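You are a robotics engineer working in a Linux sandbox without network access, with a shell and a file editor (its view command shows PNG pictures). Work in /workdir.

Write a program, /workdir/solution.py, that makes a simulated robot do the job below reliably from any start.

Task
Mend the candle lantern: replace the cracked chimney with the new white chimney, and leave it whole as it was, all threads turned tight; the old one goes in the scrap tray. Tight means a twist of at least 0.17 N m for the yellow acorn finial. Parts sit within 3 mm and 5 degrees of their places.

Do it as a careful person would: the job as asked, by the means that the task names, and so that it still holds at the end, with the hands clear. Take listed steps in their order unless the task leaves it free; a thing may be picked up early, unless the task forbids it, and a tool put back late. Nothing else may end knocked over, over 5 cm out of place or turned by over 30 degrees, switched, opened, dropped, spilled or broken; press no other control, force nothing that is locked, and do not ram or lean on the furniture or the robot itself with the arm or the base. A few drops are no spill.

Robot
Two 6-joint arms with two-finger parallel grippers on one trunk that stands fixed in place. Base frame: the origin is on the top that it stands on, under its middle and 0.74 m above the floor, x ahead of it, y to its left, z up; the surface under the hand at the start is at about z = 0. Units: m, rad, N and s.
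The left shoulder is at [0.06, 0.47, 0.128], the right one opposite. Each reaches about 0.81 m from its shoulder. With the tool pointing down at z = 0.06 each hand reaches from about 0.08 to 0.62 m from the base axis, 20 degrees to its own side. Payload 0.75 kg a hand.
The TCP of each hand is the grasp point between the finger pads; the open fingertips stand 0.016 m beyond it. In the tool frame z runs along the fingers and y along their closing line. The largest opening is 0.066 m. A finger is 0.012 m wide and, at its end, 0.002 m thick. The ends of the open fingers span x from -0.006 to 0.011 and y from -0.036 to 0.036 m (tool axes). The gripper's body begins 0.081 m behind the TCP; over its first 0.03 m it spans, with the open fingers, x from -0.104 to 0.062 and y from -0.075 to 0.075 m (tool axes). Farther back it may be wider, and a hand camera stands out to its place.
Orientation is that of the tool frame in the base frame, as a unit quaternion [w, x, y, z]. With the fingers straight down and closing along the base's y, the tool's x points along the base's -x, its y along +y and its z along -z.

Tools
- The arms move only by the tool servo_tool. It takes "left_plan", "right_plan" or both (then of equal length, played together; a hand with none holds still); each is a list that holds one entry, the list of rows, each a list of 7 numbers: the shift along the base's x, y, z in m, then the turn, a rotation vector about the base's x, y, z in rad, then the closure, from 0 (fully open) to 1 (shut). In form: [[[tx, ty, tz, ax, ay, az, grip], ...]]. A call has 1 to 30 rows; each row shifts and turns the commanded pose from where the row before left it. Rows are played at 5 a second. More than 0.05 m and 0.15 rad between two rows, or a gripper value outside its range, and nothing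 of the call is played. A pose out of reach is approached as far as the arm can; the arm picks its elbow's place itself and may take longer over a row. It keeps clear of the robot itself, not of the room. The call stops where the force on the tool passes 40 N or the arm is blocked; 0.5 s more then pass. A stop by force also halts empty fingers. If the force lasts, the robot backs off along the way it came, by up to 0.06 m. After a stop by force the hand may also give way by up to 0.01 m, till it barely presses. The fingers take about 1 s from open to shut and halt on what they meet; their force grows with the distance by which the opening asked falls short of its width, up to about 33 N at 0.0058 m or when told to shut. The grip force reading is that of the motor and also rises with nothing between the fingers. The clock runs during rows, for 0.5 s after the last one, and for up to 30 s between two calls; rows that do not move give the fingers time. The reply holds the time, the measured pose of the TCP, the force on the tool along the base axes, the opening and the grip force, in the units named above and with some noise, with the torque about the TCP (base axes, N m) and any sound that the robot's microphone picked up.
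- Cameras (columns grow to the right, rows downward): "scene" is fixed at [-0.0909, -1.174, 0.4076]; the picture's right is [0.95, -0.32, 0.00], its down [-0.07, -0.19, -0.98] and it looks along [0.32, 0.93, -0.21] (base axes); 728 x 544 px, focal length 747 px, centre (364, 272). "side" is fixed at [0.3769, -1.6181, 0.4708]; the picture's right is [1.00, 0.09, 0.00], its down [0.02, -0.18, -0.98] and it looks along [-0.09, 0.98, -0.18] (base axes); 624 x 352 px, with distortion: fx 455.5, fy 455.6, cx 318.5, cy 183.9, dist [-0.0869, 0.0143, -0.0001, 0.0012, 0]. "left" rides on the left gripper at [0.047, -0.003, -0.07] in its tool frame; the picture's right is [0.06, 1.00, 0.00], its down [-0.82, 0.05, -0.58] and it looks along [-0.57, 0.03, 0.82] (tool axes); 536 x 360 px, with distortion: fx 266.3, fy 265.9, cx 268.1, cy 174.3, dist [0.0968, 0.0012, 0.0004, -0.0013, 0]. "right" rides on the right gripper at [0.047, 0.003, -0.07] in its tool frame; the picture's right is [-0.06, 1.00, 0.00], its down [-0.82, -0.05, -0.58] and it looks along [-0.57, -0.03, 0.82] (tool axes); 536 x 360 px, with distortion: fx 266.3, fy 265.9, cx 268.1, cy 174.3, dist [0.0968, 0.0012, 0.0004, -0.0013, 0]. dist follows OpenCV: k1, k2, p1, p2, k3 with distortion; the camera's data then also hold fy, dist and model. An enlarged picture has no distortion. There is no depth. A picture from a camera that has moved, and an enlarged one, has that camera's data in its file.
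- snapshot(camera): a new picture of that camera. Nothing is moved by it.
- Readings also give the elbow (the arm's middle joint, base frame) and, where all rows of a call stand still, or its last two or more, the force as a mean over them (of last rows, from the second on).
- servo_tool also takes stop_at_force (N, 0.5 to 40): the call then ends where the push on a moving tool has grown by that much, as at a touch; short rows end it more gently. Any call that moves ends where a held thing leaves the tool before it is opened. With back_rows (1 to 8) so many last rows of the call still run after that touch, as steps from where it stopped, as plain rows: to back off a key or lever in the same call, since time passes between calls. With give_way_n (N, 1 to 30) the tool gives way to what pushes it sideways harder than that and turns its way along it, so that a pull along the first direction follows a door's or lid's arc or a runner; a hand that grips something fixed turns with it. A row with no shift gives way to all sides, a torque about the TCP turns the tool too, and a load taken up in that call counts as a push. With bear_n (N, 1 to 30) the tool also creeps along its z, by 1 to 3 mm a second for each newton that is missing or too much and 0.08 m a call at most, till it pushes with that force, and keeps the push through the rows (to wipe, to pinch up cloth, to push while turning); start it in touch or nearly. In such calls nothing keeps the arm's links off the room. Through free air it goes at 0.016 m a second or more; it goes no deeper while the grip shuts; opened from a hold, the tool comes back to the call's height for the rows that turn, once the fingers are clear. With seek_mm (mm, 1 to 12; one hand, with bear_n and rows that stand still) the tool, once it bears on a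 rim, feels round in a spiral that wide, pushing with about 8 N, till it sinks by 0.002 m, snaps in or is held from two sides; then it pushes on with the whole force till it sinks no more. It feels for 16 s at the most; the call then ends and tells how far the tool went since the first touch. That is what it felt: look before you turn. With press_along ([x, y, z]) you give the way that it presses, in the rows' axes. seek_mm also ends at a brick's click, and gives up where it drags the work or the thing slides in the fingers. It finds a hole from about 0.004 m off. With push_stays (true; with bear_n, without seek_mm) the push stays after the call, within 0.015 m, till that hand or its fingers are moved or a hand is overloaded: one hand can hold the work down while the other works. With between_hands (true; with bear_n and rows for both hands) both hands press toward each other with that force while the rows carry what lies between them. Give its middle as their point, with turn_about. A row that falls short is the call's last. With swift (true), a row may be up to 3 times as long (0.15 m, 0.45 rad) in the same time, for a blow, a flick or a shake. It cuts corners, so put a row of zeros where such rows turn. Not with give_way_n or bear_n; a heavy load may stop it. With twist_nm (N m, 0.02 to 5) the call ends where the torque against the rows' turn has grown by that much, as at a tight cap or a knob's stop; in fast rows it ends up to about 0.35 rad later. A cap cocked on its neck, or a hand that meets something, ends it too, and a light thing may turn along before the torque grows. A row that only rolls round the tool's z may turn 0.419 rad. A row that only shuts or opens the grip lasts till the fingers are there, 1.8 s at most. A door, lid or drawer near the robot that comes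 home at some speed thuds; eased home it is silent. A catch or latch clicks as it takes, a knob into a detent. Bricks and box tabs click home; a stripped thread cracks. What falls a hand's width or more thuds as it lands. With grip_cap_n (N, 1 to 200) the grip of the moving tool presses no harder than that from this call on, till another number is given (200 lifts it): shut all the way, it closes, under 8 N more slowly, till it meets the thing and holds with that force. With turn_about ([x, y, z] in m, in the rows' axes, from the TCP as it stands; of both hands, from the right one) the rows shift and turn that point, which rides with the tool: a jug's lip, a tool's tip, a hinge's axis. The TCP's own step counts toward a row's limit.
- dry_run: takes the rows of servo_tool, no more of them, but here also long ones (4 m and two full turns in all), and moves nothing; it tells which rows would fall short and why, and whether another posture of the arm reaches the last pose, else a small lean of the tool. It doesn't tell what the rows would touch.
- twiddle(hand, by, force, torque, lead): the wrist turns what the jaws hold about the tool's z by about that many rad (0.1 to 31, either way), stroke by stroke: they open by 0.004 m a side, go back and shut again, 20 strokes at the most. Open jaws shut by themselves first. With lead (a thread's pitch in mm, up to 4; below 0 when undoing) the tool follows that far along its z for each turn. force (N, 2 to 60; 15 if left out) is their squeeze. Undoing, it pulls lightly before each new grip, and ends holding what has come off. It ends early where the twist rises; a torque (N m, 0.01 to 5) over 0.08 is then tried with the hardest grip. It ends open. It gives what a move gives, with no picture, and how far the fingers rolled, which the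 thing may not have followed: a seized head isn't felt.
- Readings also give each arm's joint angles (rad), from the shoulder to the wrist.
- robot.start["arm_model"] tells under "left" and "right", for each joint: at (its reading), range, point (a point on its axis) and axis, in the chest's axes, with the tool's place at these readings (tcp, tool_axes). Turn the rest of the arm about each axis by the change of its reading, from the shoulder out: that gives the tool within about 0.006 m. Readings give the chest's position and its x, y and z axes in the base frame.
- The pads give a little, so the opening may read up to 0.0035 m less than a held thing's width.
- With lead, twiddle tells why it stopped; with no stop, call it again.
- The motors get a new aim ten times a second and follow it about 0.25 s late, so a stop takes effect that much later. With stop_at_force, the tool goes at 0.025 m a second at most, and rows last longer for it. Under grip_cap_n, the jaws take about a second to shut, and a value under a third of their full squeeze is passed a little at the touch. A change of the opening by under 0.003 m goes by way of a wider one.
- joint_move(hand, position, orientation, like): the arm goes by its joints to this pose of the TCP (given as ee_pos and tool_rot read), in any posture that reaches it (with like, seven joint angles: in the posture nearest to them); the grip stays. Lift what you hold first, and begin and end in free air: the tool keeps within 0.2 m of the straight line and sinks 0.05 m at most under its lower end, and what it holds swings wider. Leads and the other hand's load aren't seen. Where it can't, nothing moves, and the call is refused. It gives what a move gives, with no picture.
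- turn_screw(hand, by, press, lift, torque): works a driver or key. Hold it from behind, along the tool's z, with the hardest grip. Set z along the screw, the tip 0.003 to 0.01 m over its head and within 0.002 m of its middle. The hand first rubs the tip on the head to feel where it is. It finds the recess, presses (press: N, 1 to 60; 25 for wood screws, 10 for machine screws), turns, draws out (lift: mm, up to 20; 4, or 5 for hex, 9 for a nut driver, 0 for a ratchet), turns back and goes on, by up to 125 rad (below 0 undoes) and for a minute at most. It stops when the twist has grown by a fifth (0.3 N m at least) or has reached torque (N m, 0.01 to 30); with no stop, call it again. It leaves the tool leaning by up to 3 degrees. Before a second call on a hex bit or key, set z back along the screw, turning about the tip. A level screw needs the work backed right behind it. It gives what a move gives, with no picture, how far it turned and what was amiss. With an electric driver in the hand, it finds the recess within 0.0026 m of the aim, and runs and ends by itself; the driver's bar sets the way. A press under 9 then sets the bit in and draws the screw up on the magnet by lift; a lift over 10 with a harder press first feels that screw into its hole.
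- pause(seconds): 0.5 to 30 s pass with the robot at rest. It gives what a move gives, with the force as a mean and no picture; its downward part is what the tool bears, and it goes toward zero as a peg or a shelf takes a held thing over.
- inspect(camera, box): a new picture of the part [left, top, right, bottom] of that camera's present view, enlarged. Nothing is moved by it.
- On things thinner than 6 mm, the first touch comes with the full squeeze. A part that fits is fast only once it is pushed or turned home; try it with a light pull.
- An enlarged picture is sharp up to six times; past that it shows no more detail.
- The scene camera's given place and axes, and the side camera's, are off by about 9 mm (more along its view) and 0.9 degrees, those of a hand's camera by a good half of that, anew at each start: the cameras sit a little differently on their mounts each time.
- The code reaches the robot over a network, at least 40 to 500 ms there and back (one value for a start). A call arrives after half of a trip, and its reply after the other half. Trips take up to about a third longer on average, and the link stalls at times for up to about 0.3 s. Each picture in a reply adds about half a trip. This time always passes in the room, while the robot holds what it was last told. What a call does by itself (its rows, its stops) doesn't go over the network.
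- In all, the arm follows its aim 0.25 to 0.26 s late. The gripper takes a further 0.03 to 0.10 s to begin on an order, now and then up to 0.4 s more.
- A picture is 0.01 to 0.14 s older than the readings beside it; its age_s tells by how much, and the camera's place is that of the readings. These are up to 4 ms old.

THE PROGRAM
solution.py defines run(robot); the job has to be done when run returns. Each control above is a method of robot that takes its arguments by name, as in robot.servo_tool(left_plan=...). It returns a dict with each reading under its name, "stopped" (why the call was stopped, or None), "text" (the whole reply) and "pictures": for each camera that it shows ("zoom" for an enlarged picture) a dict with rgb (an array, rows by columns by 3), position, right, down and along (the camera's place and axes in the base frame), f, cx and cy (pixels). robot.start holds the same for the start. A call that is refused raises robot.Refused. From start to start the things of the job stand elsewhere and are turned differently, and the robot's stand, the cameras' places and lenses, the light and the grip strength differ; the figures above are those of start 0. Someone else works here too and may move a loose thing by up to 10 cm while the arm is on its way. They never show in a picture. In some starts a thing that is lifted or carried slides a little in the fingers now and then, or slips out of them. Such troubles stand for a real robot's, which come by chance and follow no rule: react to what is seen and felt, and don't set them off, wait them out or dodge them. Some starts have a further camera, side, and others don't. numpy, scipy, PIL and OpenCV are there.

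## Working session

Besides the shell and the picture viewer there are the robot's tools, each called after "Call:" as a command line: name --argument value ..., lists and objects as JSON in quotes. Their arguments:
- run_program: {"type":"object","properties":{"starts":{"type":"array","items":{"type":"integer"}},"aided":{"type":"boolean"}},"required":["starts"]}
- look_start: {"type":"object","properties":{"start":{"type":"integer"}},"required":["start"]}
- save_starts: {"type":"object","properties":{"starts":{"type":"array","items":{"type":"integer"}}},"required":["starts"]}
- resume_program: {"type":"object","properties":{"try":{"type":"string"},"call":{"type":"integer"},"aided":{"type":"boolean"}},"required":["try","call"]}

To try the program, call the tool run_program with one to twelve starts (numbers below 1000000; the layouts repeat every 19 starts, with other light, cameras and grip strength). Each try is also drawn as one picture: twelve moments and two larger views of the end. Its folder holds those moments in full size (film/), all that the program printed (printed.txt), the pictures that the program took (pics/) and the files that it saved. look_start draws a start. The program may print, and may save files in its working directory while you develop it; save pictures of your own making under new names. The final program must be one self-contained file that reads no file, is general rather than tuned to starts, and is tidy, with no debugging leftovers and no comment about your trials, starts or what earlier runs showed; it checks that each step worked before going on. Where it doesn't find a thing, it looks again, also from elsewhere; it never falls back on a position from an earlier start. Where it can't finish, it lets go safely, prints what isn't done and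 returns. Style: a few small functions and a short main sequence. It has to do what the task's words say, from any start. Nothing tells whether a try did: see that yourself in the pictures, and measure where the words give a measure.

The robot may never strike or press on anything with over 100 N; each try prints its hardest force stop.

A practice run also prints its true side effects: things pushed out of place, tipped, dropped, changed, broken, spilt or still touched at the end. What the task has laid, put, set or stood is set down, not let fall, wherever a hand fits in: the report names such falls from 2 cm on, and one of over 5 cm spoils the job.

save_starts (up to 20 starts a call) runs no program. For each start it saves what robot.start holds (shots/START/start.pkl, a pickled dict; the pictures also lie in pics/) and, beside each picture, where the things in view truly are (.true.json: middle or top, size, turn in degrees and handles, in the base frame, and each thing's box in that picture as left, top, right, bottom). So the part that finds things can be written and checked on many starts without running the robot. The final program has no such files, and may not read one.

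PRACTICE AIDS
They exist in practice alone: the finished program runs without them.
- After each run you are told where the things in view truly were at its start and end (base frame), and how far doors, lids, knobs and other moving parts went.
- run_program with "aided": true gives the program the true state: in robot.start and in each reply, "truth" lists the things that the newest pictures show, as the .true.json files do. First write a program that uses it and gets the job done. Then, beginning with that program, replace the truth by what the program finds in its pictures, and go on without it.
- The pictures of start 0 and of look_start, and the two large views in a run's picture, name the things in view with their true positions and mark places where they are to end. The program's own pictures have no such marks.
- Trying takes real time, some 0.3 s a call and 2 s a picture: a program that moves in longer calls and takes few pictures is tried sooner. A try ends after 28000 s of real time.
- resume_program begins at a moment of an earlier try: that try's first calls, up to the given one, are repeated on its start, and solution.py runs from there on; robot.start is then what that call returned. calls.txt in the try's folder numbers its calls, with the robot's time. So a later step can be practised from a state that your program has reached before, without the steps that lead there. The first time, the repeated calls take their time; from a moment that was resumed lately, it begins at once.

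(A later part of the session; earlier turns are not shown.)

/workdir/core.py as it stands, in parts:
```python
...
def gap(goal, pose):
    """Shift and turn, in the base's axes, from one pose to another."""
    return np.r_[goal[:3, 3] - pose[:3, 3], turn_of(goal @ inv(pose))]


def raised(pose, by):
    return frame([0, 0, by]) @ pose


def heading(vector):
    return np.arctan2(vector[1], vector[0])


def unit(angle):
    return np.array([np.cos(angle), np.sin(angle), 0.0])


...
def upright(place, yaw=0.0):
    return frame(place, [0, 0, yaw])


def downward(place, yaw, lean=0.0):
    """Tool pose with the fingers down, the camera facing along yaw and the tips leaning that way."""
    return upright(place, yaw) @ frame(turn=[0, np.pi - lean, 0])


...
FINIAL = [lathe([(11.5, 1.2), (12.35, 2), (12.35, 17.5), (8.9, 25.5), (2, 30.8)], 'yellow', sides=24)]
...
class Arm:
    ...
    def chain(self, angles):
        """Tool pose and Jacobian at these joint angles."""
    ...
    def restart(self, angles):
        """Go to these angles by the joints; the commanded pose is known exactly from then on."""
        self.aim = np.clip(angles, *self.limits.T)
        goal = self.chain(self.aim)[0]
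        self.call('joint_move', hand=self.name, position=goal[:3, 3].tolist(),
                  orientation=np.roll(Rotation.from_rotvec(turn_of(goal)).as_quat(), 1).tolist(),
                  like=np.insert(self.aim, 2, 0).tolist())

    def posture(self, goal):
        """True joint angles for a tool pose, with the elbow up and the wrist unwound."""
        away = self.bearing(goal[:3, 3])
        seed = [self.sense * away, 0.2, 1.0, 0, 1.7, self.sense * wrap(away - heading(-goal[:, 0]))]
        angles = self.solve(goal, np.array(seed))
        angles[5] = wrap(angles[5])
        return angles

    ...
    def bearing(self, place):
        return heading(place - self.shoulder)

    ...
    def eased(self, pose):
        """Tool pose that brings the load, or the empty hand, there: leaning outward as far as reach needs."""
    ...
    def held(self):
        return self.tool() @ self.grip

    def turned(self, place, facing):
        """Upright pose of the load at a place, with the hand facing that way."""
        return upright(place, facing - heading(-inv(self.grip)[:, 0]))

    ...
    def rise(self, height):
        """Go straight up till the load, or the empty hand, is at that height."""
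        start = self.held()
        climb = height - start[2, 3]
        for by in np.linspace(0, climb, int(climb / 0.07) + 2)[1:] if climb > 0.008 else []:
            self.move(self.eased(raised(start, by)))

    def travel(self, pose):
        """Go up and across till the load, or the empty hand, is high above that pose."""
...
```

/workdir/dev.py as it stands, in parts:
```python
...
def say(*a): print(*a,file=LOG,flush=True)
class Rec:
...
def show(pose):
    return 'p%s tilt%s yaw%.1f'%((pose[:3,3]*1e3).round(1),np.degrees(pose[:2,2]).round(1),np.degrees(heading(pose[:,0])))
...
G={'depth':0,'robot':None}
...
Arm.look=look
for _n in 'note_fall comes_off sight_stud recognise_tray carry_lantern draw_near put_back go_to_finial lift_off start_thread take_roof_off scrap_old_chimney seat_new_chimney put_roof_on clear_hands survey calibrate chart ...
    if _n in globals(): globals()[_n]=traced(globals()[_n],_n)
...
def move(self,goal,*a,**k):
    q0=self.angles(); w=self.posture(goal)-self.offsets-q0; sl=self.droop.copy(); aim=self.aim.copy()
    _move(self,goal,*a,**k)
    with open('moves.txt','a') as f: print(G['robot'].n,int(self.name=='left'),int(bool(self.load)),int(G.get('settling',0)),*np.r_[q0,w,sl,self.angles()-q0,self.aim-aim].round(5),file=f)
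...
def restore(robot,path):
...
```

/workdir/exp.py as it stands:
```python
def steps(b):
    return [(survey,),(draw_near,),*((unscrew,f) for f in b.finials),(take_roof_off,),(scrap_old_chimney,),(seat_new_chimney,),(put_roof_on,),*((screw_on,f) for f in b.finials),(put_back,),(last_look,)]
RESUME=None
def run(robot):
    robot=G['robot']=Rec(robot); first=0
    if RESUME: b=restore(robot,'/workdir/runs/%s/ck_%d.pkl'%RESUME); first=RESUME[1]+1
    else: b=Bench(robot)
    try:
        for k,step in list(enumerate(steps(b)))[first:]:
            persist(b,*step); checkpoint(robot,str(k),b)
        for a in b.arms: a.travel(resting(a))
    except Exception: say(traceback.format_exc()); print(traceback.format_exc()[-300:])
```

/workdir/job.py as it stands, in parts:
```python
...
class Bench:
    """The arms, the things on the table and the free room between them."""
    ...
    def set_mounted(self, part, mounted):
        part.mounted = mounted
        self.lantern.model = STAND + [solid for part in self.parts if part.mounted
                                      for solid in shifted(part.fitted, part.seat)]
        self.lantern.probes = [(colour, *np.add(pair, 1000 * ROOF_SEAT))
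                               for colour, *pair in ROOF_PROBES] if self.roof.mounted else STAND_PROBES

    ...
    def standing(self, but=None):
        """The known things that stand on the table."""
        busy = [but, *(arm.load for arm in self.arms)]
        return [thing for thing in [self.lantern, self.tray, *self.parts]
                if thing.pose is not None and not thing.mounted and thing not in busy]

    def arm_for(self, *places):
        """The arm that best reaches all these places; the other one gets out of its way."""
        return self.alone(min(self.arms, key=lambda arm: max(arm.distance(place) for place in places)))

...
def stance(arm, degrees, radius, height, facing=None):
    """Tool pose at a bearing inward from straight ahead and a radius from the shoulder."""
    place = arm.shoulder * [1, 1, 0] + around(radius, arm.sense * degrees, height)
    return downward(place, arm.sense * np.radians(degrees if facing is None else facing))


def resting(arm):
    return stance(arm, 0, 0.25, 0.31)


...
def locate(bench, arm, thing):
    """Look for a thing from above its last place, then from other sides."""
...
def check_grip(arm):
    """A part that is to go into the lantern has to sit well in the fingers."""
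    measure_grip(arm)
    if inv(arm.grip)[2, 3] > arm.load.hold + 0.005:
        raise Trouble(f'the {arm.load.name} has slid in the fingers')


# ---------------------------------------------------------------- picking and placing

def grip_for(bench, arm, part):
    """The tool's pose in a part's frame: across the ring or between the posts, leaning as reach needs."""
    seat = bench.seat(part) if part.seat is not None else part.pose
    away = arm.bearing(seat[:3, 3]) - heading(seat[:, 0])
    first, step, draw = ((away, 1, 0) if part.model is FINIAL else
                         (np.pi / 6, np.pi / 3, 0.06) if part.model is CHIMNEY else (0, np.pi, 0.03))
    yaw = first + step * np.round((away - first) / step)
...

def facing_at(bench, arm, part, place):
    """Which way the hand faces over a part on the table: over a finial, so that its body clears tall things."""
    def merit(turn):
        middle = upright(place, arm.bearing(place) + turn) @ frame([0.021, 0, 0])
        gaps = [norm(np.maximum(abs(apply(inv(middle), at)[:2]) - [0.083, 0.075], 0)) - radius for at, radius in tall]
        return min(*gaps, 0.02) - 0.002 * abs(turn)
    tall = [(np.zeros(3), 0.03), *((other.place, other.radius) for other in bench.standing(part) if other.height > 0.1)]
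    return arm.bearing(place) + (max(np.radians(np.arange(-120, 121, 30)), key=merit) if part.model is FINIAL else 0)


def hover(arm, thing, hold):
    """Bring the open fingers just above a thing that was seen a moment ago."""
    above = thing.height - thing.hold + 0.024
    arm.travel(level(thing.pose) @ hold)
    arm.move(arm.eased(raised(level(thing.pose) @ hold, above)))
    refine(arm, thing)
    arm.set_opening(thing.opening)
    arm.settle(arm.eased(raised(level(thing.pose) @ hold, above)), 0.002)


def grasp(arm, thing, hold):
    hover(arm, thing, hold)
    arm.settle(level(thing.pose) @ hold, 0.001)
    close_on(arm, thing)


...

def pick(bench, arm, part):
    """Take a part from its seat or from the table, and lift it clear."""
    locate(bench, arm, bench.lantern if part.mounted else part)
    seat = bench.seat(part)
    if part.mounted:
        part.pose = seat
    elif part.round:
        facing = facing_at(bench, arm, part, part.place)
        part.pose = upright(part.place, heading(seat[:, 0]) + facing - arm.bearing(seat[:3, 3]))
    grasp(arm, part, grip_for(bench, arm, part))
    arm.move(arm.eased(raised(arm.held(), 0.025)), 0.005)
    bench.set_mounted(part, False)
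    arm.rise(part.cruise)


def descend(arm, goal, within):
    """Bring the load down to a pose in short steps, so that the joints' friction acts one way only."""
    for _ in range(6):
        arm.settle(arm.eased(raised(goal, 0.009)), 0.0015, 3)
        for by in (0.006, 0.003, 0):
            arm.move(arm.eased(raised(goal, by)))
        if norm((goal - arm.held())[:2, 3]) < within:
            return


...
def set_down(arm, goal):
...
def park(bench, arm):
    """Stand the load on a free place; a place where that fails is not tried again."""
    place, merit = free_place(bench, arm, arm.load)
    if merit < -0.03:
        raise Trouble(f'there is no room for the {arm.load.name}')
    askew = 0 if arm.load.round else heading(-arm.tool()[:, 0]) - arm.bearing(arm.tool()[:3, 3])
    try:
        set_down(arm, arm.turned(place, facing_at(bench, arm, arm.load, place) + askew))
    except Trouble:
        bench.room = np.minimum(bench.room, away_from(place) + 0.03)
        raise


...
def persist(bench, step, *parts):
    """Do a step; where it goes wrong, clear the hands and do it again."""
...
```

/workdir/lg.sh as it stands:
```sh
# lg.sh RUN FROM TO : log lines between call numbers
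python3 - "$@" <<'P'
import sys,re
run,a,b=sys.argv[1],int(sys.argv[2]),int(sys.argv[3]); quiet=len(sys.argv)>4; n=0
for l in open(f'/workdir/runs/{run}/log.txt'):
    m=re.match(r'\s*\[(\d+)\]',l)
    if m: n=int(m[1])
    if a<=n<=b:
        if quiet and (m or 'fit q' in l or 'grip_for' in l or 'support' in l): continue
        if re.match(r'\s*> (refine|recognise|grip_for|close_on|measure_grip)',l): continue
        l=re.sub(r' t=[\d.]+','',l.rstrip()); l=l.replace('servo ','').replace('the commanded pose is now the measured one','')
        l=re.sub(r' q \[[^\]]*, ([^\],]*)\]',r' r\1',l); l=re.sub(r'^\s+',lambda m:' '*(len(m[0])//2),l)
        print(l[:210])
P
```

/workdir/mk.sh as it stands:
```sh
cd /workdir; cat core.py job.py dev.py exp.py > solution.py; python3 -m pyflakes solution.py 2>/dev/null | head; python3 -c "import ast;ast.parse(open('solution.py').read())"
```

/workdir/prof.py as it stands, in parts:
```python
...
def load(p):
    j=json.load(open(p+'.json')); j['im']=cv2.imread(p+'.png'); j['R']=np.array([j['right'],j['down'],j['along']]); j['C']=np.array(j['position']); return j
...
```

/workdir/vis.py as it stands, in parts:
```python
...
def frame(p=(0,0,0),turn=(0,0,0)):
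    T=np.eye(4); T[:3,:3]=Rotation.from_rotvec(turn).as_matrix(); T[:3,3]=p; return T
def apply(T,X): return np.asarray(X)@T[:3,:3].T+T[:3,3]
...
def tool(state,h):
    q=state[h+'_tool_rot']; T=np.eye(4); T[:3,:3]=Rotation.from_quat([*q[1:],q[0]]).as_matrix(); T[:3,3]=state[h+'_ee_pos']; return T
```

```bash
cd /workdir && cat exp_clear.py; grep -h "slipped\|slid" runs/0[234]*/printed.txt | sort | uniq -c; for f in runs/0[234]*/printed.txt; do grep -l "slipped" $f; done
```

```text
def true_lantern(robot):
    t=[t for t in robot.truth if t['name']=='black candle lantern'][0]; return np.r_[t['centre'][:2],np.radians(t['yaw'])*.05]
def run(robot):
    robot=G['robot']=Rec(robot); b=Bench(robot)
    try:
        persist(b,survey); L=b.lantern; arm=b.arm_for(L.place)
        for width,z,d0 in ((0.0234,0.195,0.056),(0.0234,0.188,0.060),(0.0234,0.181,0.062),(0.036,0.188,0.066),(0.036,0.181,0.068),(0.036,0.203,0.058)):
            locate(b,arm,L); arm.set_opening(width)
            a=min((L.yaw+np.radians(k) for k in (30,150)),key=lambda a:arm.distance(L.place+0.06*unit(a)))
            last=None
            for d in np.arange(d0,0.042,-0.002):
                p=L.place*[1,1,0]+d*unit(a)+[0,0,z]; f=arm.bearing(p)
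                if last is None:
                    arm.travel(downward(p,f)); wind(arm,1)
                arm.settle(downward(p,f+STROKE/2),0.0007); arm.look()
                if last is None: last=true_lantern(robot)
                t0=arm.tool()
                try: arm.roll(STROKE); arm.roll(-STROKE)
                except Trouble as e: print(e)
                arm.look(); now=true_lantern(robot)
                print('w',width,'z',z,'d %.3f'%d,'tool z %.4f d %.4f'%(t0[2,3],norm((t0[:3,3]-L.place)[:2])),'moved',((now-last)*1e3).round(0))
                if norm(now-last)>0.0025: break
            arm.rise(CRUISE)
    except Exception: say(traceback.format_exc()); print(traceback.format_exc()[-300:])
      3     raise Trouble(f'the {lost.name} slipped from the {self.name} hand')
      1 0.08 0.0789 w 0.0056 0.0056 0.0056 slid 0.0001 p[ -3.1   0.  -79. ] tilt[ 0.5 -0.2] yaw0.8
      1 0.084 0.0854 w 0.0054 0.0054 0.0054 slid -0.0003 p[ -4.   -0.1 -85.2] tilt[ 0.3 -0. ] yaw0.6
      1 <run_path>.Trouble: the finial slipped from the left hand
      1 <run_path>.Trouble: the finial slipped from the right hand
      1 <run_path>.Trouble: the roof slipped from the right hand
      2 scrap_old_chimney: the cracked chimney slipped from the right hand
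      1 screw_on: the finial slipped from the right hand
      1 seat_new_chimney: the white chimney has slid in the fingers
runs/024_start3/printed.txt
runs/029_start15/printed.txt
runs/033_start45/printed.txt
runs/036_start51/printed.txt
runs/037_start68/printed.txt
runs/045_start89/printed.txt
```

```bash
cd /workdir && cat > exp_dry.py <<'E'
def run(robot):
    robot=G['robot']=Rec(robot); b=Bench(robot); arm=b.arms[0]
    try:
        for a in b.arms: a.restart(a.posture(resting(a)))
        arm.travel(stance(arm,80,0.3,0.28)); shown=set()
        for ang in (0,45,90,130):
            for r in (0.06,0.08,0.10,0.125):
                p=r*unit(np.radians(ang))+[0,0,0.021]; line=''
                for lean in (0,15,30):
                    for turn in range(-150,151,30):
                        goal=downward(p,arm.bearing(p)+np.radians(turn),np.radians(lean))
                        poses=[arm.chain(arm.aim)[0],raised(goal,0.2),goal]
                        rows=[[*map(float,gap(n,o)),0.0] for o,n in zip(poses,poses[1:])]
                        t=robot.dry_run(left_plan=[rows]); txt=t['text']
                        key=re.sub(r'[-\d.]+','',txt)
                        if key not in shown and len(shown)<7: shown.add(key); print(list(t.keys())[:8],txt[:500])
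                        line+='B' if 'body' in txt and 'row 2' in txt else 'b' if 'body' in txt else 'x' if 'short by' in txt else '.'
                    line+='  '
                print(ang,r,line)
    except Exception: print(traceback.format_exc()[-600:])
import re
E
cp exp_dry.py exp.py; sh mk.sh
```

```text
(no output)
```

Call:
run_program --starts '[86]' --aided true

```text
start 86: the program ran to its end; ended at 145 s after 532 calls; force stops 0; side effects: none; picture: runs/046_start86/film.png
truly, at the start (base frame, m): black candle lantern middle [0.321, 0.034, 0.084], turned -64.0 degrees; white chimney middle [0.142, -0.16, 0.062], turned 156.0 degrees; round lantern roof middle [0.321, 0.034, 0.189], turned -64.0 degrees; yellow acorn finial middle [0.377, 0.061, 0.175], turned -64.0 degrees; yellow acorn finial middle [0.27, 0.069, 0.175], turned -64.0 degrees; yellow acorn finial middle [0.317, -0.028, 0.175], turned -64.0 degrees; cracked chimney middle [0.321, 0.034, 0.086], turned -64.0 degrees; scrap tray top [0.275, -0.29, 0.004], turned -90.0 degrees; wooden crow middle [0.3, 0.224, 0.041], turned -90.0 degrees; black sheep head middle [0.21, 0.242, 0.041], turned -90.0 degrees; scrap tray middle [0.275, -0.29, 0.015], turned -90.0 degrees; leaflet middle [0.557, -0.114, 0.133], turned -89.0 degrees; red drilled plinth middle [0.285, 0.4, 0.02], turned -90.0 degrees
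truly, at the end (base frame, m): black candle lantern middle [0.321, 0.034, 0.084], turned -64.0 degrees; white chimney middle [0.142, -0.16, 0.062], turned 156.0 degrees; round lantern roof middle [0.321, 0.034, 0.189], turned -64.0 degrees; yellow acorn finial middle [0.377, 0.061, 0.175], turned -64.0 degrees; yellow acorn finial middle [0.27, 0.069, 0.175], turned -64.0 degrees; yellow acorn finial middle [0.317, -0.028, 0.175], turned -64.0 degrees; cracked chimney middle [0.321, 0.034, 0.086], turned -64.0 degrees; scrap tray top [0.275, -0.29, 0.004], turned -90.0 degrees; black sheep head middle [0.21, 0.242, 0.041], turned -90.0 degrees; wooden crow middle [0.3, 0.224, 0.041], turned -90.0 degrees; scrap tray middle [0.275, -0.29, 0.015], turned -90.0 degrees; red drilled plinth middle [0.285, 0.4, 0.02], turned -90.0 degrees
d', 'text', 'left hand would fall short', 'truth', 'pictures'] left hand would fall short: row 2 (row 2: the arm would meet the robot's body; short by 0.091 m and 0.0 rad; no clear posture reaches the last pose from here)
['stopped', 'text', 'left hand would fall short', 'truth', 'pictures'] left hand would fall short: row 2 (row 2: the arm would meet the robot's body; short by 0.181 m and 0.0 rad; no clear posture reaches the last pose from here; it does with the tool turned by [-0.524, 0.0, 0.0] rad about the base axes)
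['stopped', 'text', 'left hand would fall short', 'truth', 'pictures'] left hand would fall short: row 1, 2 (row 1: joint 5 at its end (1 is at the shoulder); short by 0.029 m and 0.419 rad; no clear posture reaches the last pose from here)
['stopped', 'text', 'every row is in reach', 'truth', 'pictures'] every row is in reach
0 0.06 BBBBBBBBBBB  BBBBBBBBBBB  xB.BBBBBBBx  
0 0.08 BBBBBBB..BB  B.B.BBBBBBB  x...BBBBBBx  
['stopped', 'text', 'left hand would fall short', 'truth', 'pictures'] left hand would fall short: row 1, 2 (row 1: joint 5 at its end (1 is at the shoulder); short by 0.028 m and 0.419 rad; another posture of the arm reaches the last pose)
['stopped', 'text', 'left hand would fall short', 'truth', 'pictures'] left hand would fall short: row 1, 2 (row 1: joint 5 at its end (1 is at the shoulder); short by 0.027 m and 0.367 rad; no clear posture reaches the last pose from here; it does with the tool turned by [-0.192, 0.454, 0.192] rad about the base axes)
0 0.1 B.B.BBB...B  ....BBBBB.B  x....BBBBBx  
0 0.125 ...........  ...........  x.....B.B.x  
['stopped', 'text', 'left hand would fall short', 'truth', 'pictures'] left hand would fall short: row 1, 2 (row 1: the arm would meet the robot's body; short by 0.007 m and 0.052 rad; no clear posture reaches the last pose from here; it does with the tool turned by [-0.244, 0.471, 0.0] rad about the base axes)
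45 0.06 BBBbBBBBBBB  BBBBBBBBBBB  xBBBBBBBBbx  
45 0.08 BBBBBBBBBB.  BBBBBBBBBBB  BBB..BBBBBB  
45 0.1 BB.BB.BB...  BB....BBBBB  BB....BBBBB  
45 0.125 ...........  ...........  .........B.  
90 0.06 bbBbbBbbBBB  bBBBBBBbbBb  bBBBB.Bbbbb  
90 0.08 .BBbbBBBBBB  BBBBBB.BBBB  bBBB...BbBb  
90 0.1 .BBBbBBBBB.  BBBB....BB.  BBB.....BBB  
90 0.125 .....B.....  ...........  .B.........  
130 0.06 bbbbbbbbbbb  bbbbbbBbbbb  bbbbBBBbbbb  
130 0.08 bbbbbbBbbbb  bbbbbbBBbbb  bbbbBBB.bbb  
130 0.1 BbbbbbbBbbB  bbbbbbbBbbb  bbbBB....bb  
130 0.125 x...bbbB...  xbb..bb...b  bbb.......b
```

```bash
cd /workdir && for r in 024_start3 029_start15 033_start45 036_start51 037_start68 045_start89; do echo == $r; grep -m1 -B9 "TROUBLE the .* slipped" runs/$r/log.txt | grep -v "fit q\|settle" | sed -e 's/servo //; s/ q \[[^]]*\]//; s/^ *//' | cut -c1-230; done
```

```text
== 024_start3
! measure_grip TROUBLE the roof does not lie in the fingers as it should
! pick TROUBLE the roof does not lie in the fingers as it should
! take_roof_off TROUBLE the roof does not lie in the fingers as it should
> clear_hands  t=574.8 n=298
> park  right t=574.8 n=298
> set_down right p[ 132. -180.    0.] tilt[0. 0.] yaw-70.5 t=574.8 n=298
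[299] r t=576.4  p [0.2273, 0.015, 0.2718] F [-3.5, -9.6, -5.1] Tz 0.04 w 0.0001 26.0 STOP stopped in row 1 (right hand): the held thing left the tool; the commanded pose is now the measured one 
[300] r t=577.9  p [0.2268, 0.0156, 0.2713] F [0.1, -0.2, 0.0] Tz -0.06 w 0.03 0.0  
! set_down TROUBLE the roof slipped from the right hand
== 029_start15
> clear_hands  t=321.6 n=147
[148] l t=325.0  p [0.2209, 0.0241, 0.2778] F [-0.7, 3.7, -8.0] Tz -0.01 w 0.023 33.1  
> park  left t=325.0 n=148
> set_down left p[ 40. 180.   0.] tilt[ 0. -0.] yaw-109.2 t=325.0 n=148
[149] l t=331.9  p [0.1004, 0.1321, 0.2712] F [0.8, -9.8, -2.5] Tz 0.03 w 0.023 32.9  
[150] l t=336.1  p [0.0409, 0.1842, 0.2696] F [-0.7, -7.6, -4.2] Tz 0.01 w 0.023 33.0  
[151] l t=337.9  p [0.0376, 0.1716, 0.2319] F [-0.1, 0.0, -3.8] Tz 0.04 w 0.0 25.8 STOP stopped in row 6 (left hand): the force on the tool passed its limit at 45 N (the readings are from after the stop); the commanded pose is now
[152] l t=338.9  p [0.0371, 0.1749, 0.2415] F [0.6, -1.9, -0.7] Tz -0.04 w 0.0 25.7  
[153] l t=340.1  p [0.0363, 0.1749, 0.2419] F [-1.2, -0.5, -2.4] Tz 0.0 w 0.0359 0.1  
! set_down TROUBLE the finial slipped from the left hand
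== 033_start45
[655] r t=1229.2  p [0.3717, -0.0678, 0.1897] F [8.0, 9.7, 8.8] Tz 0.0 w 0.0232 33.6  
support 6.9 z 168.9
[656] r t=1230.7  p [0.3724, -0.0673, 0.1892] F [5.4, 6.1, 14.5] Tz 0.03 w 0.0232 32.4  
support 13.1 z 168.4
< lower 0.0068
[657] r t=1235.8 {'twist_nm': 0.1} p [0.3693, -0.0662, 0.1882] F [4.7, 6.5, 4.0] Tz 0.02 w 0.0187 33.1 STOP stopped in row 11 (right hand): the force on the tool passed its limit at 40 N (the readings are from after the stop); the
[658] joint r t=1236.7  p [0.3693, -0.0662, 0.1882] F [-3.7, -6.8, -3.6] Tz 0.0 w 0.0187 33.1  
[659] r t=1237.8  p [0.3694, -0.0662, 0.1883] F [-4.2, -5.9, -2.0] Tz 0.03 w 0.0187 33.2  
[660] r t=1238.8  p [0.3695, -0.0662, 0.1884] F [0.5, 0.9, 0.1] Tz 0.01 w 0.0356 0.0  
! start_thread TROUBLE the finial slipped from the right hand
== 036_start51
== 037_start68
[410] r t=851.4  p [0.1914, 0.0, 0.1369] F [1.1, 3.5, 2.3] Tz 0.02 w 0.066 0.0  
> close_on right cracked chimney t=851.4 n=410
[411] r t=853.1  p [0.1919, -0.0002, 0.1367] F [0.4, 3.8, 3.8] Tz 0.0 w 0.0547 32.6  
[412] r t=856.1  p [0.192, -0.0012, 0.1588] F [1.1, 3.0, -5.0] Tz 0.01 w 0.0547 33.0  
[413] r t=858.5  p [0.1916, -0.0027, 0.2103] F [-0.3, -2.9, -1.1] Tz 0.03 w 0.0 23.6 STOP stopped in row 8 (right hand): the held thing left the tool; the commanded pose is now the measured one 
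[414] joint r t=859.5  p [0.1913, -0.003, 0.2104] F [1.0, 3.8, 0.3] Tz 0.04 w 0.0 23.0  
[415] r t=860.6  p [0.1913, -0.003, 0.2106] F [1.8, 3.5, -0.7] Tz -0.03 w 0.0 24.0  
[416] r t=862.4  p [0.191, -0.0029, 0.2108] F [-0.1, 1.0, -1.5] Tz -0.06 w 0.0658 0.0  
! pick TROUBLE the cracked chimney slipped from the right hand
== 045_start89
[384] r t=845.1  p [0.222, 0.0086, 0.1345] F [-0.5, 0.4, -3.6] Tz 0.02 w 0.0659 0.0  
> close_on right cracked chimney t=845.1 n=384
[385] r t=846.9  p [0.2215, 0.009, 0.1349] F [4.1, 12.3, -0.7] Tz -0.01 w 0.0549 31.6  
[386] r t=850.0  p [0.2212, 0.0087, 0.16] F [-0.7, -2.3, -5.5] Tz 0.05 w 0.0549 32.3  
[387] r t=853.0  p [0.2208, 0.0092, 0.2334] F [-3.5, -9.7, -5.6] Tz 0.0 w 0.0001 25.2 STOP stopped in row 11 (right hand): the held thing left the tool; the commanded pose is now the measured one 
[388] joint r t=854.1  p [0.2207, 0.0094, 0.2328] F [2.4, 6.5, 2.9] Tz -0.03 w 0.0001 24.4  
[389] r t=855.3  p [0.2206, 0.0094, 0.2329] F [3.2, 5.1, 1.1] Tz 0.03 w 0.0001 24.7  
[390] r t=857.2  p [0.2207, 0.009, 0.2355] F [-2.2, -8.5, -5.7] Tz 0.02 w 0.0655 0.1  
! pick TROUBLE the cracked chimney slipped from the right hand
```

```bash
cd /workdir && python3 - <<'E'
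s=open('job.py').read()
def rep(a,b):
    global s
    assert s.count(a)==1,(s.count(a),a)
    s=s.replace(a,b)
a=s.index('def facing_at('); b=s.index('def hover(')
s=s[:a]+'''def clearance(bench, part, tool):
    """How far the hand's body stays from the trunk and, when it is low over a finial, from tall things."""
    tall = [(other.place, other.radius) for other in bench.standing(part) if other.height > 0.1]
    return min(norm((apply(tool, middle) - place)[:2]) - size - radius for middle, size in BODY
               for place, radius in [TRUNK, *(tall if part.model is FINIAL else [])])


def facing_at(bench, arm, part, place, lean=0.0):
    """Which way the hand faces over a round part on the table, so that its body has room."""
    def merit(facing):
        room = clearance(bench, part, downward(place, facing, lean))
        return min(room, 0.02) - 0.002 * abs(facing - arm.bearing(place))
    return max(arm.bearing(place) + np.radians(np.arange(-120, 121, 15)), key=merit)


'''+s[b:]
rep('''# ---------------------------------------------------------------- picking and placing

''','''# ---------------------------------------------------------------- picking and placing

BODY = [([-0.08, 0, -0.09], 0.028), ([0, 0, -0.09], 0.08), ([0, 0, -0.2], 0.05)]    # discs that cover the hand
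TRUNK = (np.zeros(3), 0.03)
ASLANT = 0.55


''')
a=s.index('def pick('); b=s.index('def descend(')
s=s[:a]+'''def lift(bench, arm, part, hold):
    grasp(arm, part, hold)
    arm.move(arm.eased(raised(arm.held(), 0.025)), 0.005)
    bench.set_mounted(part, False)
    arm.rise(part.cruise)


def draw_out(bench, arm, part):
    """Where the upright hand has no room over a round part, take it aslant and stand it in the open."""
    if clearance(bench, part, downward(part.place, facing_at(bench, arm, part, part.place))) < 0:
        facing = facing_at(bench, arm, part, part.place, ASLANT)
        lift(bench, arm, part, downward([0, 0, part.hold + 0.002], facing - part.yaw, ASLANT))
        park(bench, arm)
        locate(bench, arm, part)


def pick(bench, arm, part):
    """Take a part from its seat or from the table, and lift it clear."""
    locate(bench, arm, bench.lantern if part.mounted else part)
    seat = bench.seat(part)
    if part.mounted:
        part.pose = seat
    elif part.round:
        draw_out(bench, arm, part)
        facing = facing_at(bench, arm, part, part.place)
        part.pose = upright(part.place, heading(seat[:, 0]) + facing - arm.bearing(seat[:3, 3]))
    lift(bench, arm, part, grip_for(bench, arm, part))


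'''+s[b:]
rep('''    askew = 0 if arm.load.round else heading(-arm.tool()[:, 0]) - arm.bearing(arm.tool()[:3, 3])
    try:
        set_down(arm, arm.turned(place, facing_at(bench, arm, arm.load, place) + askew))
''','''    askew = heading(-arm.tool()[:, 0]) - arm.bearing(arm.tool()[:3, 3])
    facing = facing_at(bench, arm, arm.load, place) if arm.load.round else arm.bearing(place) + askew
    try:
        set_down(arm, arm.turned(place, facing))
''')
open('job.py','w').write(s)
E
cat > exp_near.py <<'E'
RESUME=('045_start86',8)
def run(robot):
    robot=G['robot']=Rec(robot); b=restore(robot,'/workdir/runs/%s/ck_%d.pkl'%RESUME)
    def fetch(b,f):
        arm=b.arm_for(f.place); pick(b,arm,f); check_grip(arm); print('held',show(frame(turn=[0,np.pi,0])@arm.grip)); park(b,arm)
    def plant(f,place):
        arm=b.arm_for(f.place); locate(b,arm,f)
        lift(b,arm,f,downward([0,0,f.hold+0.002],facing_at(b,arm,f,f.place,ASLANT)-f.yaw,ASLANT))
        fa=facing_at(b,arm,f,place,ASLANT); print('plant',place,np.degrees(fa-arm.bearing(place)).round(),clearance(b,f,downward(place,fa,ASLANT)))
        set_down(arm,arm.turned(place,fa))
    try:
        persist(b,fetch,b.finials[0])
        L=b.lantern.place*[1,1,0]
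        for f,p in ((b.finials[1],L+0.125*unit(2.4)),(b.finials[2],L+0.13*unit(-0.9)),(b.finials[2],L+0.14*unit(3.3)),(b.finials[2],np.array([0.085,-0.02,0]))):
            plant(f,p); persist(b,fetch,f)
    except Exception: say(traceback.format_exc()); print(traceback.format_exc()[-300:])
E
sed -i "s/'note_fall comes_off/'draw_out facing_at note_fall comes_off/" dev.py; cp exp_near.py exp.py; sh mk.sh; grep CHECKPOINT runs/045_start86/log.txt | tail -1; sed -n 540,546p runs/045_start86/calls.txt | cut -c1-150
```

```text
CHECKPOINT 8 543
540 1116.0 s servo_tool
541 1117.2 s servo_tool
542 1118.5 s servo_tool
543 1121.1 s servo_tool
544 1122.5 s servo_tool
545 1129.0 s servo_tool
546 1129.9 s joint_move
```

Call:
resume_program --try "045_start86" --call 543 --aided true

```text
start 86: the program ran to its end; ended at 1197 s after 41 calls; force stops 0; side effects: none; picture: runs/047_start86/film.png
truly, at the start (base frame, m): black candle lantern middle [0.321, 0.034, 0.084], turned -64.0 degrees; white chimney middle [0.142, -0.16, 0.062], turned 156.0 degrees; round lantern roof middle [0.321, 0.034, 0.189], turned -64.0 degrees; yellow acorn finial middle [0.377, 0.061, 0.175], turned -64.0 degrees; yellow acorn finial middle [0.27, 0.069, 0.175], turned -64.0 degrees; yellow acorn finial middle [0.317, -0.028, 0.175], turned -64.0 degrees; cracked chimney middle [0.321, 0.034, 0.086], turned -64.0 degrees; scrap tray top [0.275, -0.29, 0.004], turned -90.0 degrees; wooden crow middle [0.3, 0.224, 0.041], turned -90.0 degrees; black sheep head middle [0.21, 0.242, 0.041], turned -90.0 degrees; scrap tray middle [0.275, -0.29, 0.015], turned -90.0 degrees; leaflet middle [0.557, -0.114, 0.133], turned -89.0 degrees; red drilled plinth middle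 [0.285, 0.4, 0.02], turned -90.0 degrees
truly, at the end (base frame, m): black candle lantern middle [0.322, 0.033, 0.084], turned -62.0 degrees; white chimney middle [0.323, 0.033, 0.086], turned 142.0 degrees; round lantern roof middle [0.324, 0.026, 0.202], turned -63.0 degrees; yellow acorn finial middle [0.038, 0.18, 0.016], turned -109.0 degrees; yellow acorn finial middle [0.088, 0.127, 0.016], turned -73.0 degrees; yellow acorn finial middle [0.325, -0.423, 0.016], turned -123.0 degrees; cracked chimney middle [0.274, -0.288, 0.066], turned -107.0 degrees; scrap tray top [0.275, -0.29, 0.004], turned -90.0 degrees; black sheep head middle [0.21, 0.242, 0.041], turned -90.0 degrees; wooden crow middle [0.3, 0.224, 0.041], turned -90.0 degrees; red drilled plinth middle [0.285, 0.4, 0.02], turned -90.0 degrees; black dowel leg middle [0.199, 0.564, 0.048], turned -90.0 degrees; scrap tray middle [0.275, -0.29, 0.015], turned -90.0 degrees; black dowel leg middle [0.251, 0.564, 0.048], turned -90.0 degrees; black dowel leg middle [0.199, 0.616, 0.048], turned -90.0 degrees; black dowel leg middle [0.251, 0.616, 0.048], turned -90.0 degrees
held p[  0.8   0.3 -18. ] tilt[-0.1 -0.1] yaw-11.4
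", line 940, in hover
    refine(arm, thing)
    ~~~~~~^^^^^^^^^^^^
  File "solution.py", line 1415, in g
    try: r=f(*a,**k)
           ~^^^^^^^^
  File "solution.py", line 875, in refine
    raise Trouble(f'the {thing.name} is not where it was')
<run_path>.Trouble: the finial is not where it was
```

```bash
cd /workdir && cat > exp_near.py <<'E'
def run(robot):
    robot=G['robot']=Rec(robot); b=Bench(robot)
    def fetch(b,f):
        arm=b.arm_for(f.place); pick(b,arm,f); check_grip(arm); print('held',show(frame(turn=[0,np.pi,0])@arm.grip)); park(b,arm)
    def plant(b,f,place):
        arm=b.arm_for(f.place,place); locate(b,arm,f)
        lift(b,arm,f,downward([0,0,f.hold+0.002],facing_at(b,arm,f,f.place,ASLANT)-f.yaw,ASLANT))
        fa=facing_at(b,arm,f,place,ASLANT); print('plant',place,np.degrees(fa-arm.bearing(place)).round(),clearance(b,f,downward(place,fa,ASLANT)))
        set_down(arm,arm.turned(place,fa))
    try:
        persist(b,survey); f=b.finials[1]; persist(b,unscrew,f)
        L=b.lantern.place*[1,1,0]
        for f,p in ((f,np.array([0.01,0.079,0])),(f,L+0.125*unit(2.4)),(f,L+0.135*unit(3.3)),(f,np.array([0.085,-0.01,0])),(f,L+0.13*unit(-1.2)),(b.new,np.array([0.06,-0.07,0]))):
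            persist(b,plant,f,p); persist(b,fetch,f)
    except Exception: say(traceback.format_exc()); print(traceback.format_exc()[-300:])
E
cp exp_near.py exp.py; sh mk.sh
```

```text
(no output)
```

Call:
run_program --starts '[86]' --aided true

```text
start 86: the program ran to its end; ended at 383 s after 205 calls; force stops 0; side effects: none; picture: runs/048_start86/film.png
truly, at the start (base frame, m): black candle lantern middle [0.321, 0.034, 0.084], turned -64.0 degrees; white chimney middle [0.142, -0.16, 0.062], turned 156.0 degrees; round lantern roof middle [0.321, 0.034, 0.189], turned -64.0 degrees; yellow acorn finial middle [0.377, 0.061, 0.175], turned -64.0 degrees; yellow acorn finial middle [0.27, 0.069, 0.175], turned -64.0 degrees; yellow acorn finial middle [0.317, -0.028, 0.175], turned -64.0 degrees; cracked chimney middle [0.321, 0.034, 0.086], turned -64.0 degrees; scrap tray top [0.275, -0.29, 0.004], turned -90.0 degrees; wooden crow middle [0.3, 0.224, 0.041], turned -90.0 degrees; black sheep head middle [0.21, 0.242, 0.041], turned -90.0 degrees; scrap tray middle [0.275, -0.29, 0.015], turned -90.0 degrees; leaflet middle [0.557, -0.114, 0.133], turned -89.0 degrees; red drilled plinth middle [0.285, 0.4, 0.02], turned -90.0 degrees
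truly, at the end (base frame, m): black candle lantern middle [0.319, 0.033, 0.084], turned -65.0 degrees; white chimney middle [0.142, -0.16, 0.062], turned 156.0 degrees; round lantern roof middle [0.319, 0.033, 0.189], turned -65.0 degrees; yellow acorn finial middle [0.375, 0.06, 0.175], turned -65.0 degrees; yellow acorn finial middle [0.013, 0.081, 0.016], turned -65.0 degrees; yellow acorn finial middle [0.314, -0.028, 0.175], turned -65.0 degrees; cracked chimney middle [0.319, 0.033, 0.086], turned -65.0 degrees; scrap tray top [0.275, -0.29, 0.004], turned -90.0 degrees; black sheep head middle [0.21, 0.242, 0.041], turned -90.0 degrees; wooden crow middle [0.3, 0.224, 0.041], turned -90.0 degrees; scrap tray middle [0.275, -0.29, 0.015], turned -90.0 degrees; red drilled plinth middle [0.285, 0.4, 0.02], turned -90.0 degrees
plant [0.01  0.079 0.   ] 45.0 0.007709631272186129
plant: the left arm did not get through a move: out of reach
plant: the left arm did not get through a move: out of reach
plant: the left arm did not get through a move: out of reach
plant: the left arm did not get through a move: out of reach
plant: the left arm did not get through a move: out of reach
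plant: the left arm did not get through a move: out of reach
plant: the left arm did not get through a move: out of reach
olution.py", line 1441, in play
    try: return _play(self,path,**k)
                ~~~~~^^^^^^^^^^^^^^^
  File "solution.py", line 471, in play
    raise Trouble(f'the {self.name} arm did not get through a move: {stopped}')
<run_path>.Trouble: the left arm did not get through a move: out of reach
```

```bash
cd /workdir && sh lg.sh 048_start86 150 186 | grep -v "support\|fit q" | cut -c1-230; grep -m3 "out of reach, app" runs/048_start86/log.txt | cut -c1-330
```

```text
    [151] l  p [0.1261, 0.1205, 0.2667] r-0.017 F [1.1, -6.3, 3.4] Tz 0.0 w 0.066 0.1
    [152] joint l  p [0.126, 0.1206, 0.2666] r-0.017 F [0.5, -5.4, 3.8] Tz -0.02 w 0.066 0.1
    [153] l  p [0.1211, 0.1193, 0.0569] r-0.005 F [0.3, -0.8, 3.9] Tz 0.05 w 0.066 0.0
  < refine  p[127.2 124.1   0.9] tilt[0. 0.] yaw-84.6 TRUE [0.129, 0.126] z0.0 tilt0 yaw-92.0
    [155] l  p [0.12, 0.1194, 0.0558] r-0.016 F [0.6, -2.7, 1.7] Tz 0.0 w 0.0358 0.1
    [156] l  p [0.1226, 0.1202, 0.0614] r-0.075 F [0.5, -3.6, -3.4] Tz -0.01 w 0.0358 0.0
   settle True 1 [ 0.3 -0.2 -1.6  2.3 -5.4  0.2]
    [157] l  p [0.1216, 0.1201, 0.0251] r-0.033 F [-0.1, -2.0, 3.5] Tz -0.04 w 0.0358 0.1
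   settle True 1 [-0.  -0.3  0.7 -0.8  6.9  2.4]
    [158] l  p [0.1211, 0.1198, 0.0242] r-0.077 F [0.5, -2.0, 4.1] Tz -0.06 w 0.0239 33.1
    [159] l  p [0.1219, 0.1187, 0.05] r-0.108 F [0.5, 0.7, -6.5] Tz 0.04 w 0.0239 33.1
    [160] l  p [0.1234, 0.1195, 0.1041] r-0.063 F [-0.5, -0.5, -5.7] Tz 0.04 w 0.0239 32.7
    [161] l  p [0.1272, 0.1196, 0.1595] r-0.051 F [0.1, -0.1, -4.2] Tz -0.04 w 0.0239 33.2
    [162] l  p [0.1252, 0.1205, 0.2137] r-0.042 F [0.5, 0.2, -3.9] Tz 0.03 w 0.0239 32.9
    [163] l  p [0.127, 0.1201, 0.2691] r-0.051 F [0.8, -0.1, -3.7] Tz -0.02 w 0.0239 33.5
> facing_at  left finial [10. 79.  0.] 0.5500 n=163
< facing_at -0.9121
> set_down left p[10. 79.  0.] tilt[ 0. -0.] yaw-57.0 n=163
    [164] l  p [0.003, 0.0707, 0.2651] r1.075 F [2.0, 5.7, -3.9] Tz -0.05 w 0.0239 32.8
    [165] joint l  p [0.0032, 0.0709, 0.2653] r1.075 F [1.3, 4.4, -3.2] Tz -0.12 w 0.0239 32.8
    [166] l  p [0.0012, 0.0728, 0.0685] r1.508 F [-1.0, -0.2, 2.3] Tz 0.13 w 0.0239 33.3
 < measure_grip  held p[ 9.9 76.9 44.2] tilt[-0.1  0.2] yaw-57.0 intool p[-10.6   0.1 -18.6] tilt[30.1  0.2] yaw-5.7 TRUE [0.012, 0.08] z0.043 tilt1 yaw-64.0
 > lower left p[10. 79.  0.] tilt[ 0. -0.] yaw-57.0 0.0080 0.0030 n=167
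  > descend left p[10. 79.  8.] tilt[0. 0.] yaw-57.0 0.0030 n=167
    [168] l  p [0.001, 0.0741, 0.0397] r1.599 F [-1.0, -0.9, 1.8] Tz 0.12 w 0.0239 32.6
   settle True 1 [-0.3  0.9  1.1 -3.9  5.1 -0.8]
    [169] l  p [0.0003, 0.0756, 0.0376] r1.604 F [-2.0, -3.7, 0.2] Tz 0.17 w 0.0239 32.7
    [170] l  p [0.0003, 0.0753, 0.0351] r1.627 F [-0.6, -0.8, 2.7] Tz 0.17 w 0.0239 32.7
    [171] l  p [0.0004, 0.0736, 0.0326] r1.646 F [-0.2, 0.9, 3.5] Tz 0.17 w 0.0239 33.3
  < descend  [ 0.1  1.8 -0.9]
    [172] l  p [0.0007, 0.0757, 0.0267] r1.642 F [1.4, 0.5, 1.1] Tz -0.19 w 0.0239 32.7
    [173] l  p [0.0009, 0.0758, 0.0251] r1.653 F [-1.0, 1.1, 7.6] Tz 0.13 w 0.0239 32.8
    [174] l  p [0.0008, 0.0741, 0.0247] r1.676 F [-0.9, 4.3, 15.7] Tz 0.14 w 0.0239 32.7
 < lower 0.0011
    [175] l  p [0.0009, 0.0739, 0.0247] r1.676 F [0.5, 0.2, -0.7] Tz -0.17 w 0.0239 33.0
    [176] l  p [0.0008, 0.0741, 0.0246] r1.674 F [0.1, 0.4, -0.8] Tz -0.18 w 0.0367 0.1
    [177] l  p [0.0009, 0.0741, 0.0247] r1.674 F [0.4, -0.3, -0.9] Tz -0.13 w 0.0367 0.1 STOP out of reach, approached as far as the arm can: row 1 (row 1: the arm would meet the robot's body; short by 0.007 m 
right_ee_pos: [0.30
    [178] joint l  p [0.0009, 0.0741, 0.0247] r1.674 F [0.7, -0.2, -0.7] Tz -0.11 w 0.0367 0.1
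! set_down TROUBLE the left arm did not get through a move: out of reach
> clear_hands  n=178
    [179] l  p [0.0009, 0.0741, 0.0247] r1.674 F [0.1, 0.1, -1.5] Tz -0.13 w 0.0367 0.0 STOP out of reach, approached as far as the arm can: row 1 (row 1: the arm would meet the robot's body; short by 0.006 m a
right_ee_pos: [0.30
    [180] joint l  p [0.0009, 0.0741, 0.0247] r1.674 F [0.8, 0.6, -1.1] Tz -0.12 w 0.0367 0.1
> locate  left finial n=180
    [181] l  p [0.0009, 0.0743, 0.0247] r1.672 F [0.3, -0.5, -1.2] Tz -0.18 w 0.0657 0.1
    [182] l  p [0.001, 0.0743, 0.0247] r1.672 F [1.6, 0.3, -0.8] Tz -0.14 w 0.0657 0.1 STOP out of reach, approached as far as the arm can: row 1 (row 1: the arm would meet the robot's body; short by 0.007 m an
right_ee_pos: [0.30
    [183] joint l  p [0.001, 0.0743, 0.0247] r1.672 F [0.4, -0.2, -0.8] Tz -0.15 w 0.0657 0.0
! locate TROUBLE the left arm did not get through a move: out of reach
> clear_hands  n=183
    [184] l  p [0.001, 0.0743, 0.0247] r1.672 F [0.9, -0.6, -1.7] Tz -0.15 w 0.0657 0.0 STOP out of reach, approached as far as the arm can: row 1 (row 1: the arm would meet the robot's body; short by 0.006 m a
right_ee_pos: [0.30
    [185] joint l  p [0.001, 0.0743, 0.0248] r1.672 F [0.1, -0.3, -1.2] Tz -0.15 w 0.0657 0.2
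> locate  left finial n=185
    [186] l  p [0.0013, 0.0747, 0.0247] r1.667 F [1.5, 1.0, -1.8] Tz -0.17 w 0.0657 0.0 STOP out of reach, approached as far as the arm can: row 1 (row 1: the arm would meet the robot's body; short by 0.005 m a
right_ee_pos: [0.30
        [177] servo l t=355.0  p [0.0009, 0.0741, 0.0247] q [2.162, 0.623, 1.674] F [0.4, -0.3, -0.9] Tz -0.13 w 0.0367 0.1 STOP out of reach, approached as far as the arm can: row 1 (row 1: the arm would meet the robot's body; short by 0.007 m and 0.017 rad)
        [179] servo l t=356.9  p [0.0009, 0.0741, 0.0247] q [2.162, 0.623, 1.674] F [0.1, 0.1, -1.5] Tz -0.13 w 0.0367 0.0 STOP out of reach, approached as far as the arm can: row 1 (row 1: the arm would meet the robot's body; short by 0.006 m and 0.017 rad)
        [182] servo l t=360.3  p [0.001, 0.0743, 0.0247] q [2.162, 0.623, 1.672] F [1.6, 0.3, -0.8] Tz -0.14 w 0.0657 0.1 STOP out of reach, approached as far as the arm can: row 1 (row 1: the arm would meet the robot's body; short by 0.007 m and 0.017 rad)
```

```bash
cd /workdir && sed -i 's/^TRUNK = (np.zeros(3), 0.03)/TRUNK = (np.zeros(3), 0.04)/; s/^ASLANT = 0.55/ASLANT = 0.7/' job.py && sh mk.sh
```

```text
(no output)
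```

Call:
run_program --starts '[86]' --aided true

```text
start 86: the program ran to its end; ended at 1842 s after 853 calls; force stops 0; side effects: none; picture: runs/049_start86/film.png
truly, at the start (base frame, m): black candle lantern middle [0.321, 0.034, 0.084], turned -64.0 degrees; white chimney middle [0.142, -0.16, 0.062], turned 156.0 degrees; round lantern roof middle [0.321, 0.034, 0.189], turned -64.0 degrees; yellow acorn finial middle [0.377, 0.061, 0.175], turned -64.0 degrees; yellow acorn finial middle [0.27, 0.069, 0.175], turned -64.0 degrees; yellow acorn finial middle [0.317, -0.028, 0.175], turned -64.0 degrees; cracked chimney middle [0.321, 0.034, 0.086], turned -64.0 degrees; scrap tray top [0.275, -0.29, 0.004], turned -90.0 degrees; wooden crow middle [0.3, 0.224, 0.041], turned -90.0 degrees; black sheep head middle [0.21, 0.242, 0.041], turned -90.0 degrees; scrap tray middle [0.275, -0.29, 0.015], turned -90.0 degrees; leaflet middle [0.557, -0.114, 0.133], turned -89.0 degrees; red drilled plinth middle [0.285, 0.4, 0.02], turned -90.0 degrees
truly, at the end (base frame, m): black candle lantern middle [0.319, 0.033, 0.084], turned -65.0 degrees; white chimney middle [0.159, -0.106, 0.062], turned 135.0 degrees; round lantern roof middle [0.319, 0.033, 0.189], turned -65.0 degrees; yellow acorn finial middle [0.375, 0.059, 0.175], turned -65.0 degrees; yellow acorn finial middle [0.334, -0.158, 0.016], turned 35.0 degrees; yellow acorn finial middle [0.313, -0.029, 0.175], turned -65.0 degrees; cracked chimney middle [0.319, 0.033, 0.086], turned -65.0 degrees; scrap tray top [0.275, -0.29, 0.004], turned -90.0 degrees; black dowel leg middle [0.251, 0.564, 0.048], turned -90.0 degrees; red drilled plinth middle [0.285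, 0.4, 0.02], turned -90.0 degrees; black dowel leg middle [0.199, 0.564, 0.048], turned -90.0 degrees; black dowel leg middle [0.251, 0.616, 0.048], turned -90.0 degrees; woolly sheep body middle [0.355, 0.595, 0.03], turned -90.0 degrees; black dowel leg middle [0.199, 0.616, 0.048], turned -90.0 degrees; scrap tray middle [0.275, -0.29, 0.015], turned -90.0 degrees; finished sample sheep middle [0.515, 0.42, 0.097], turned -102.0 degrees
plant [0.01  0.079 0.   ] 0.0 0.00842261404415278
held p[  0.    0.1 -21.1] tilt[0.1 0.1] yaw-1.9
plant [0.2268 0.1161 0.    ] 0.0 0.012037219657208484
fetch: the left arm did not get through a move: out of reach
held p[ -0.5   0.2 -23.4] tilt[ 0.5 -0.1] yaw-2.1
plant [0.1857 0.0104 0.    ] 45.0 0.014609289084406084
held p[ -1.3   0.3 -20.9] tilt[-0.  -0.2] yaw-2.5
plant [ 0.085 -0.01   0.   ] -120.0 0.01458490872908142
fetch: the right arm did not get through a move: out of reach
fetch: the finial is not where it was
held p[  0.5  -0.1 -19.7] tilt[-0.  0.] yaw-133.9
plant [ 0.3661 -0.0895  0.    ] 30.0 0.017233578413394998
fetch: the right arm did not get through a move: out of reach
held p[ -0.5  -0.1 -21.8] tilt[0.3 0.2] yaw-133.8
plant [ 0.06 -0.07  0.  ] 0.0 0.02135786505429734
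held p[ -18.8    0.5 -110.4] tilt[ 9.8 -0.2] yaw-149.4
```

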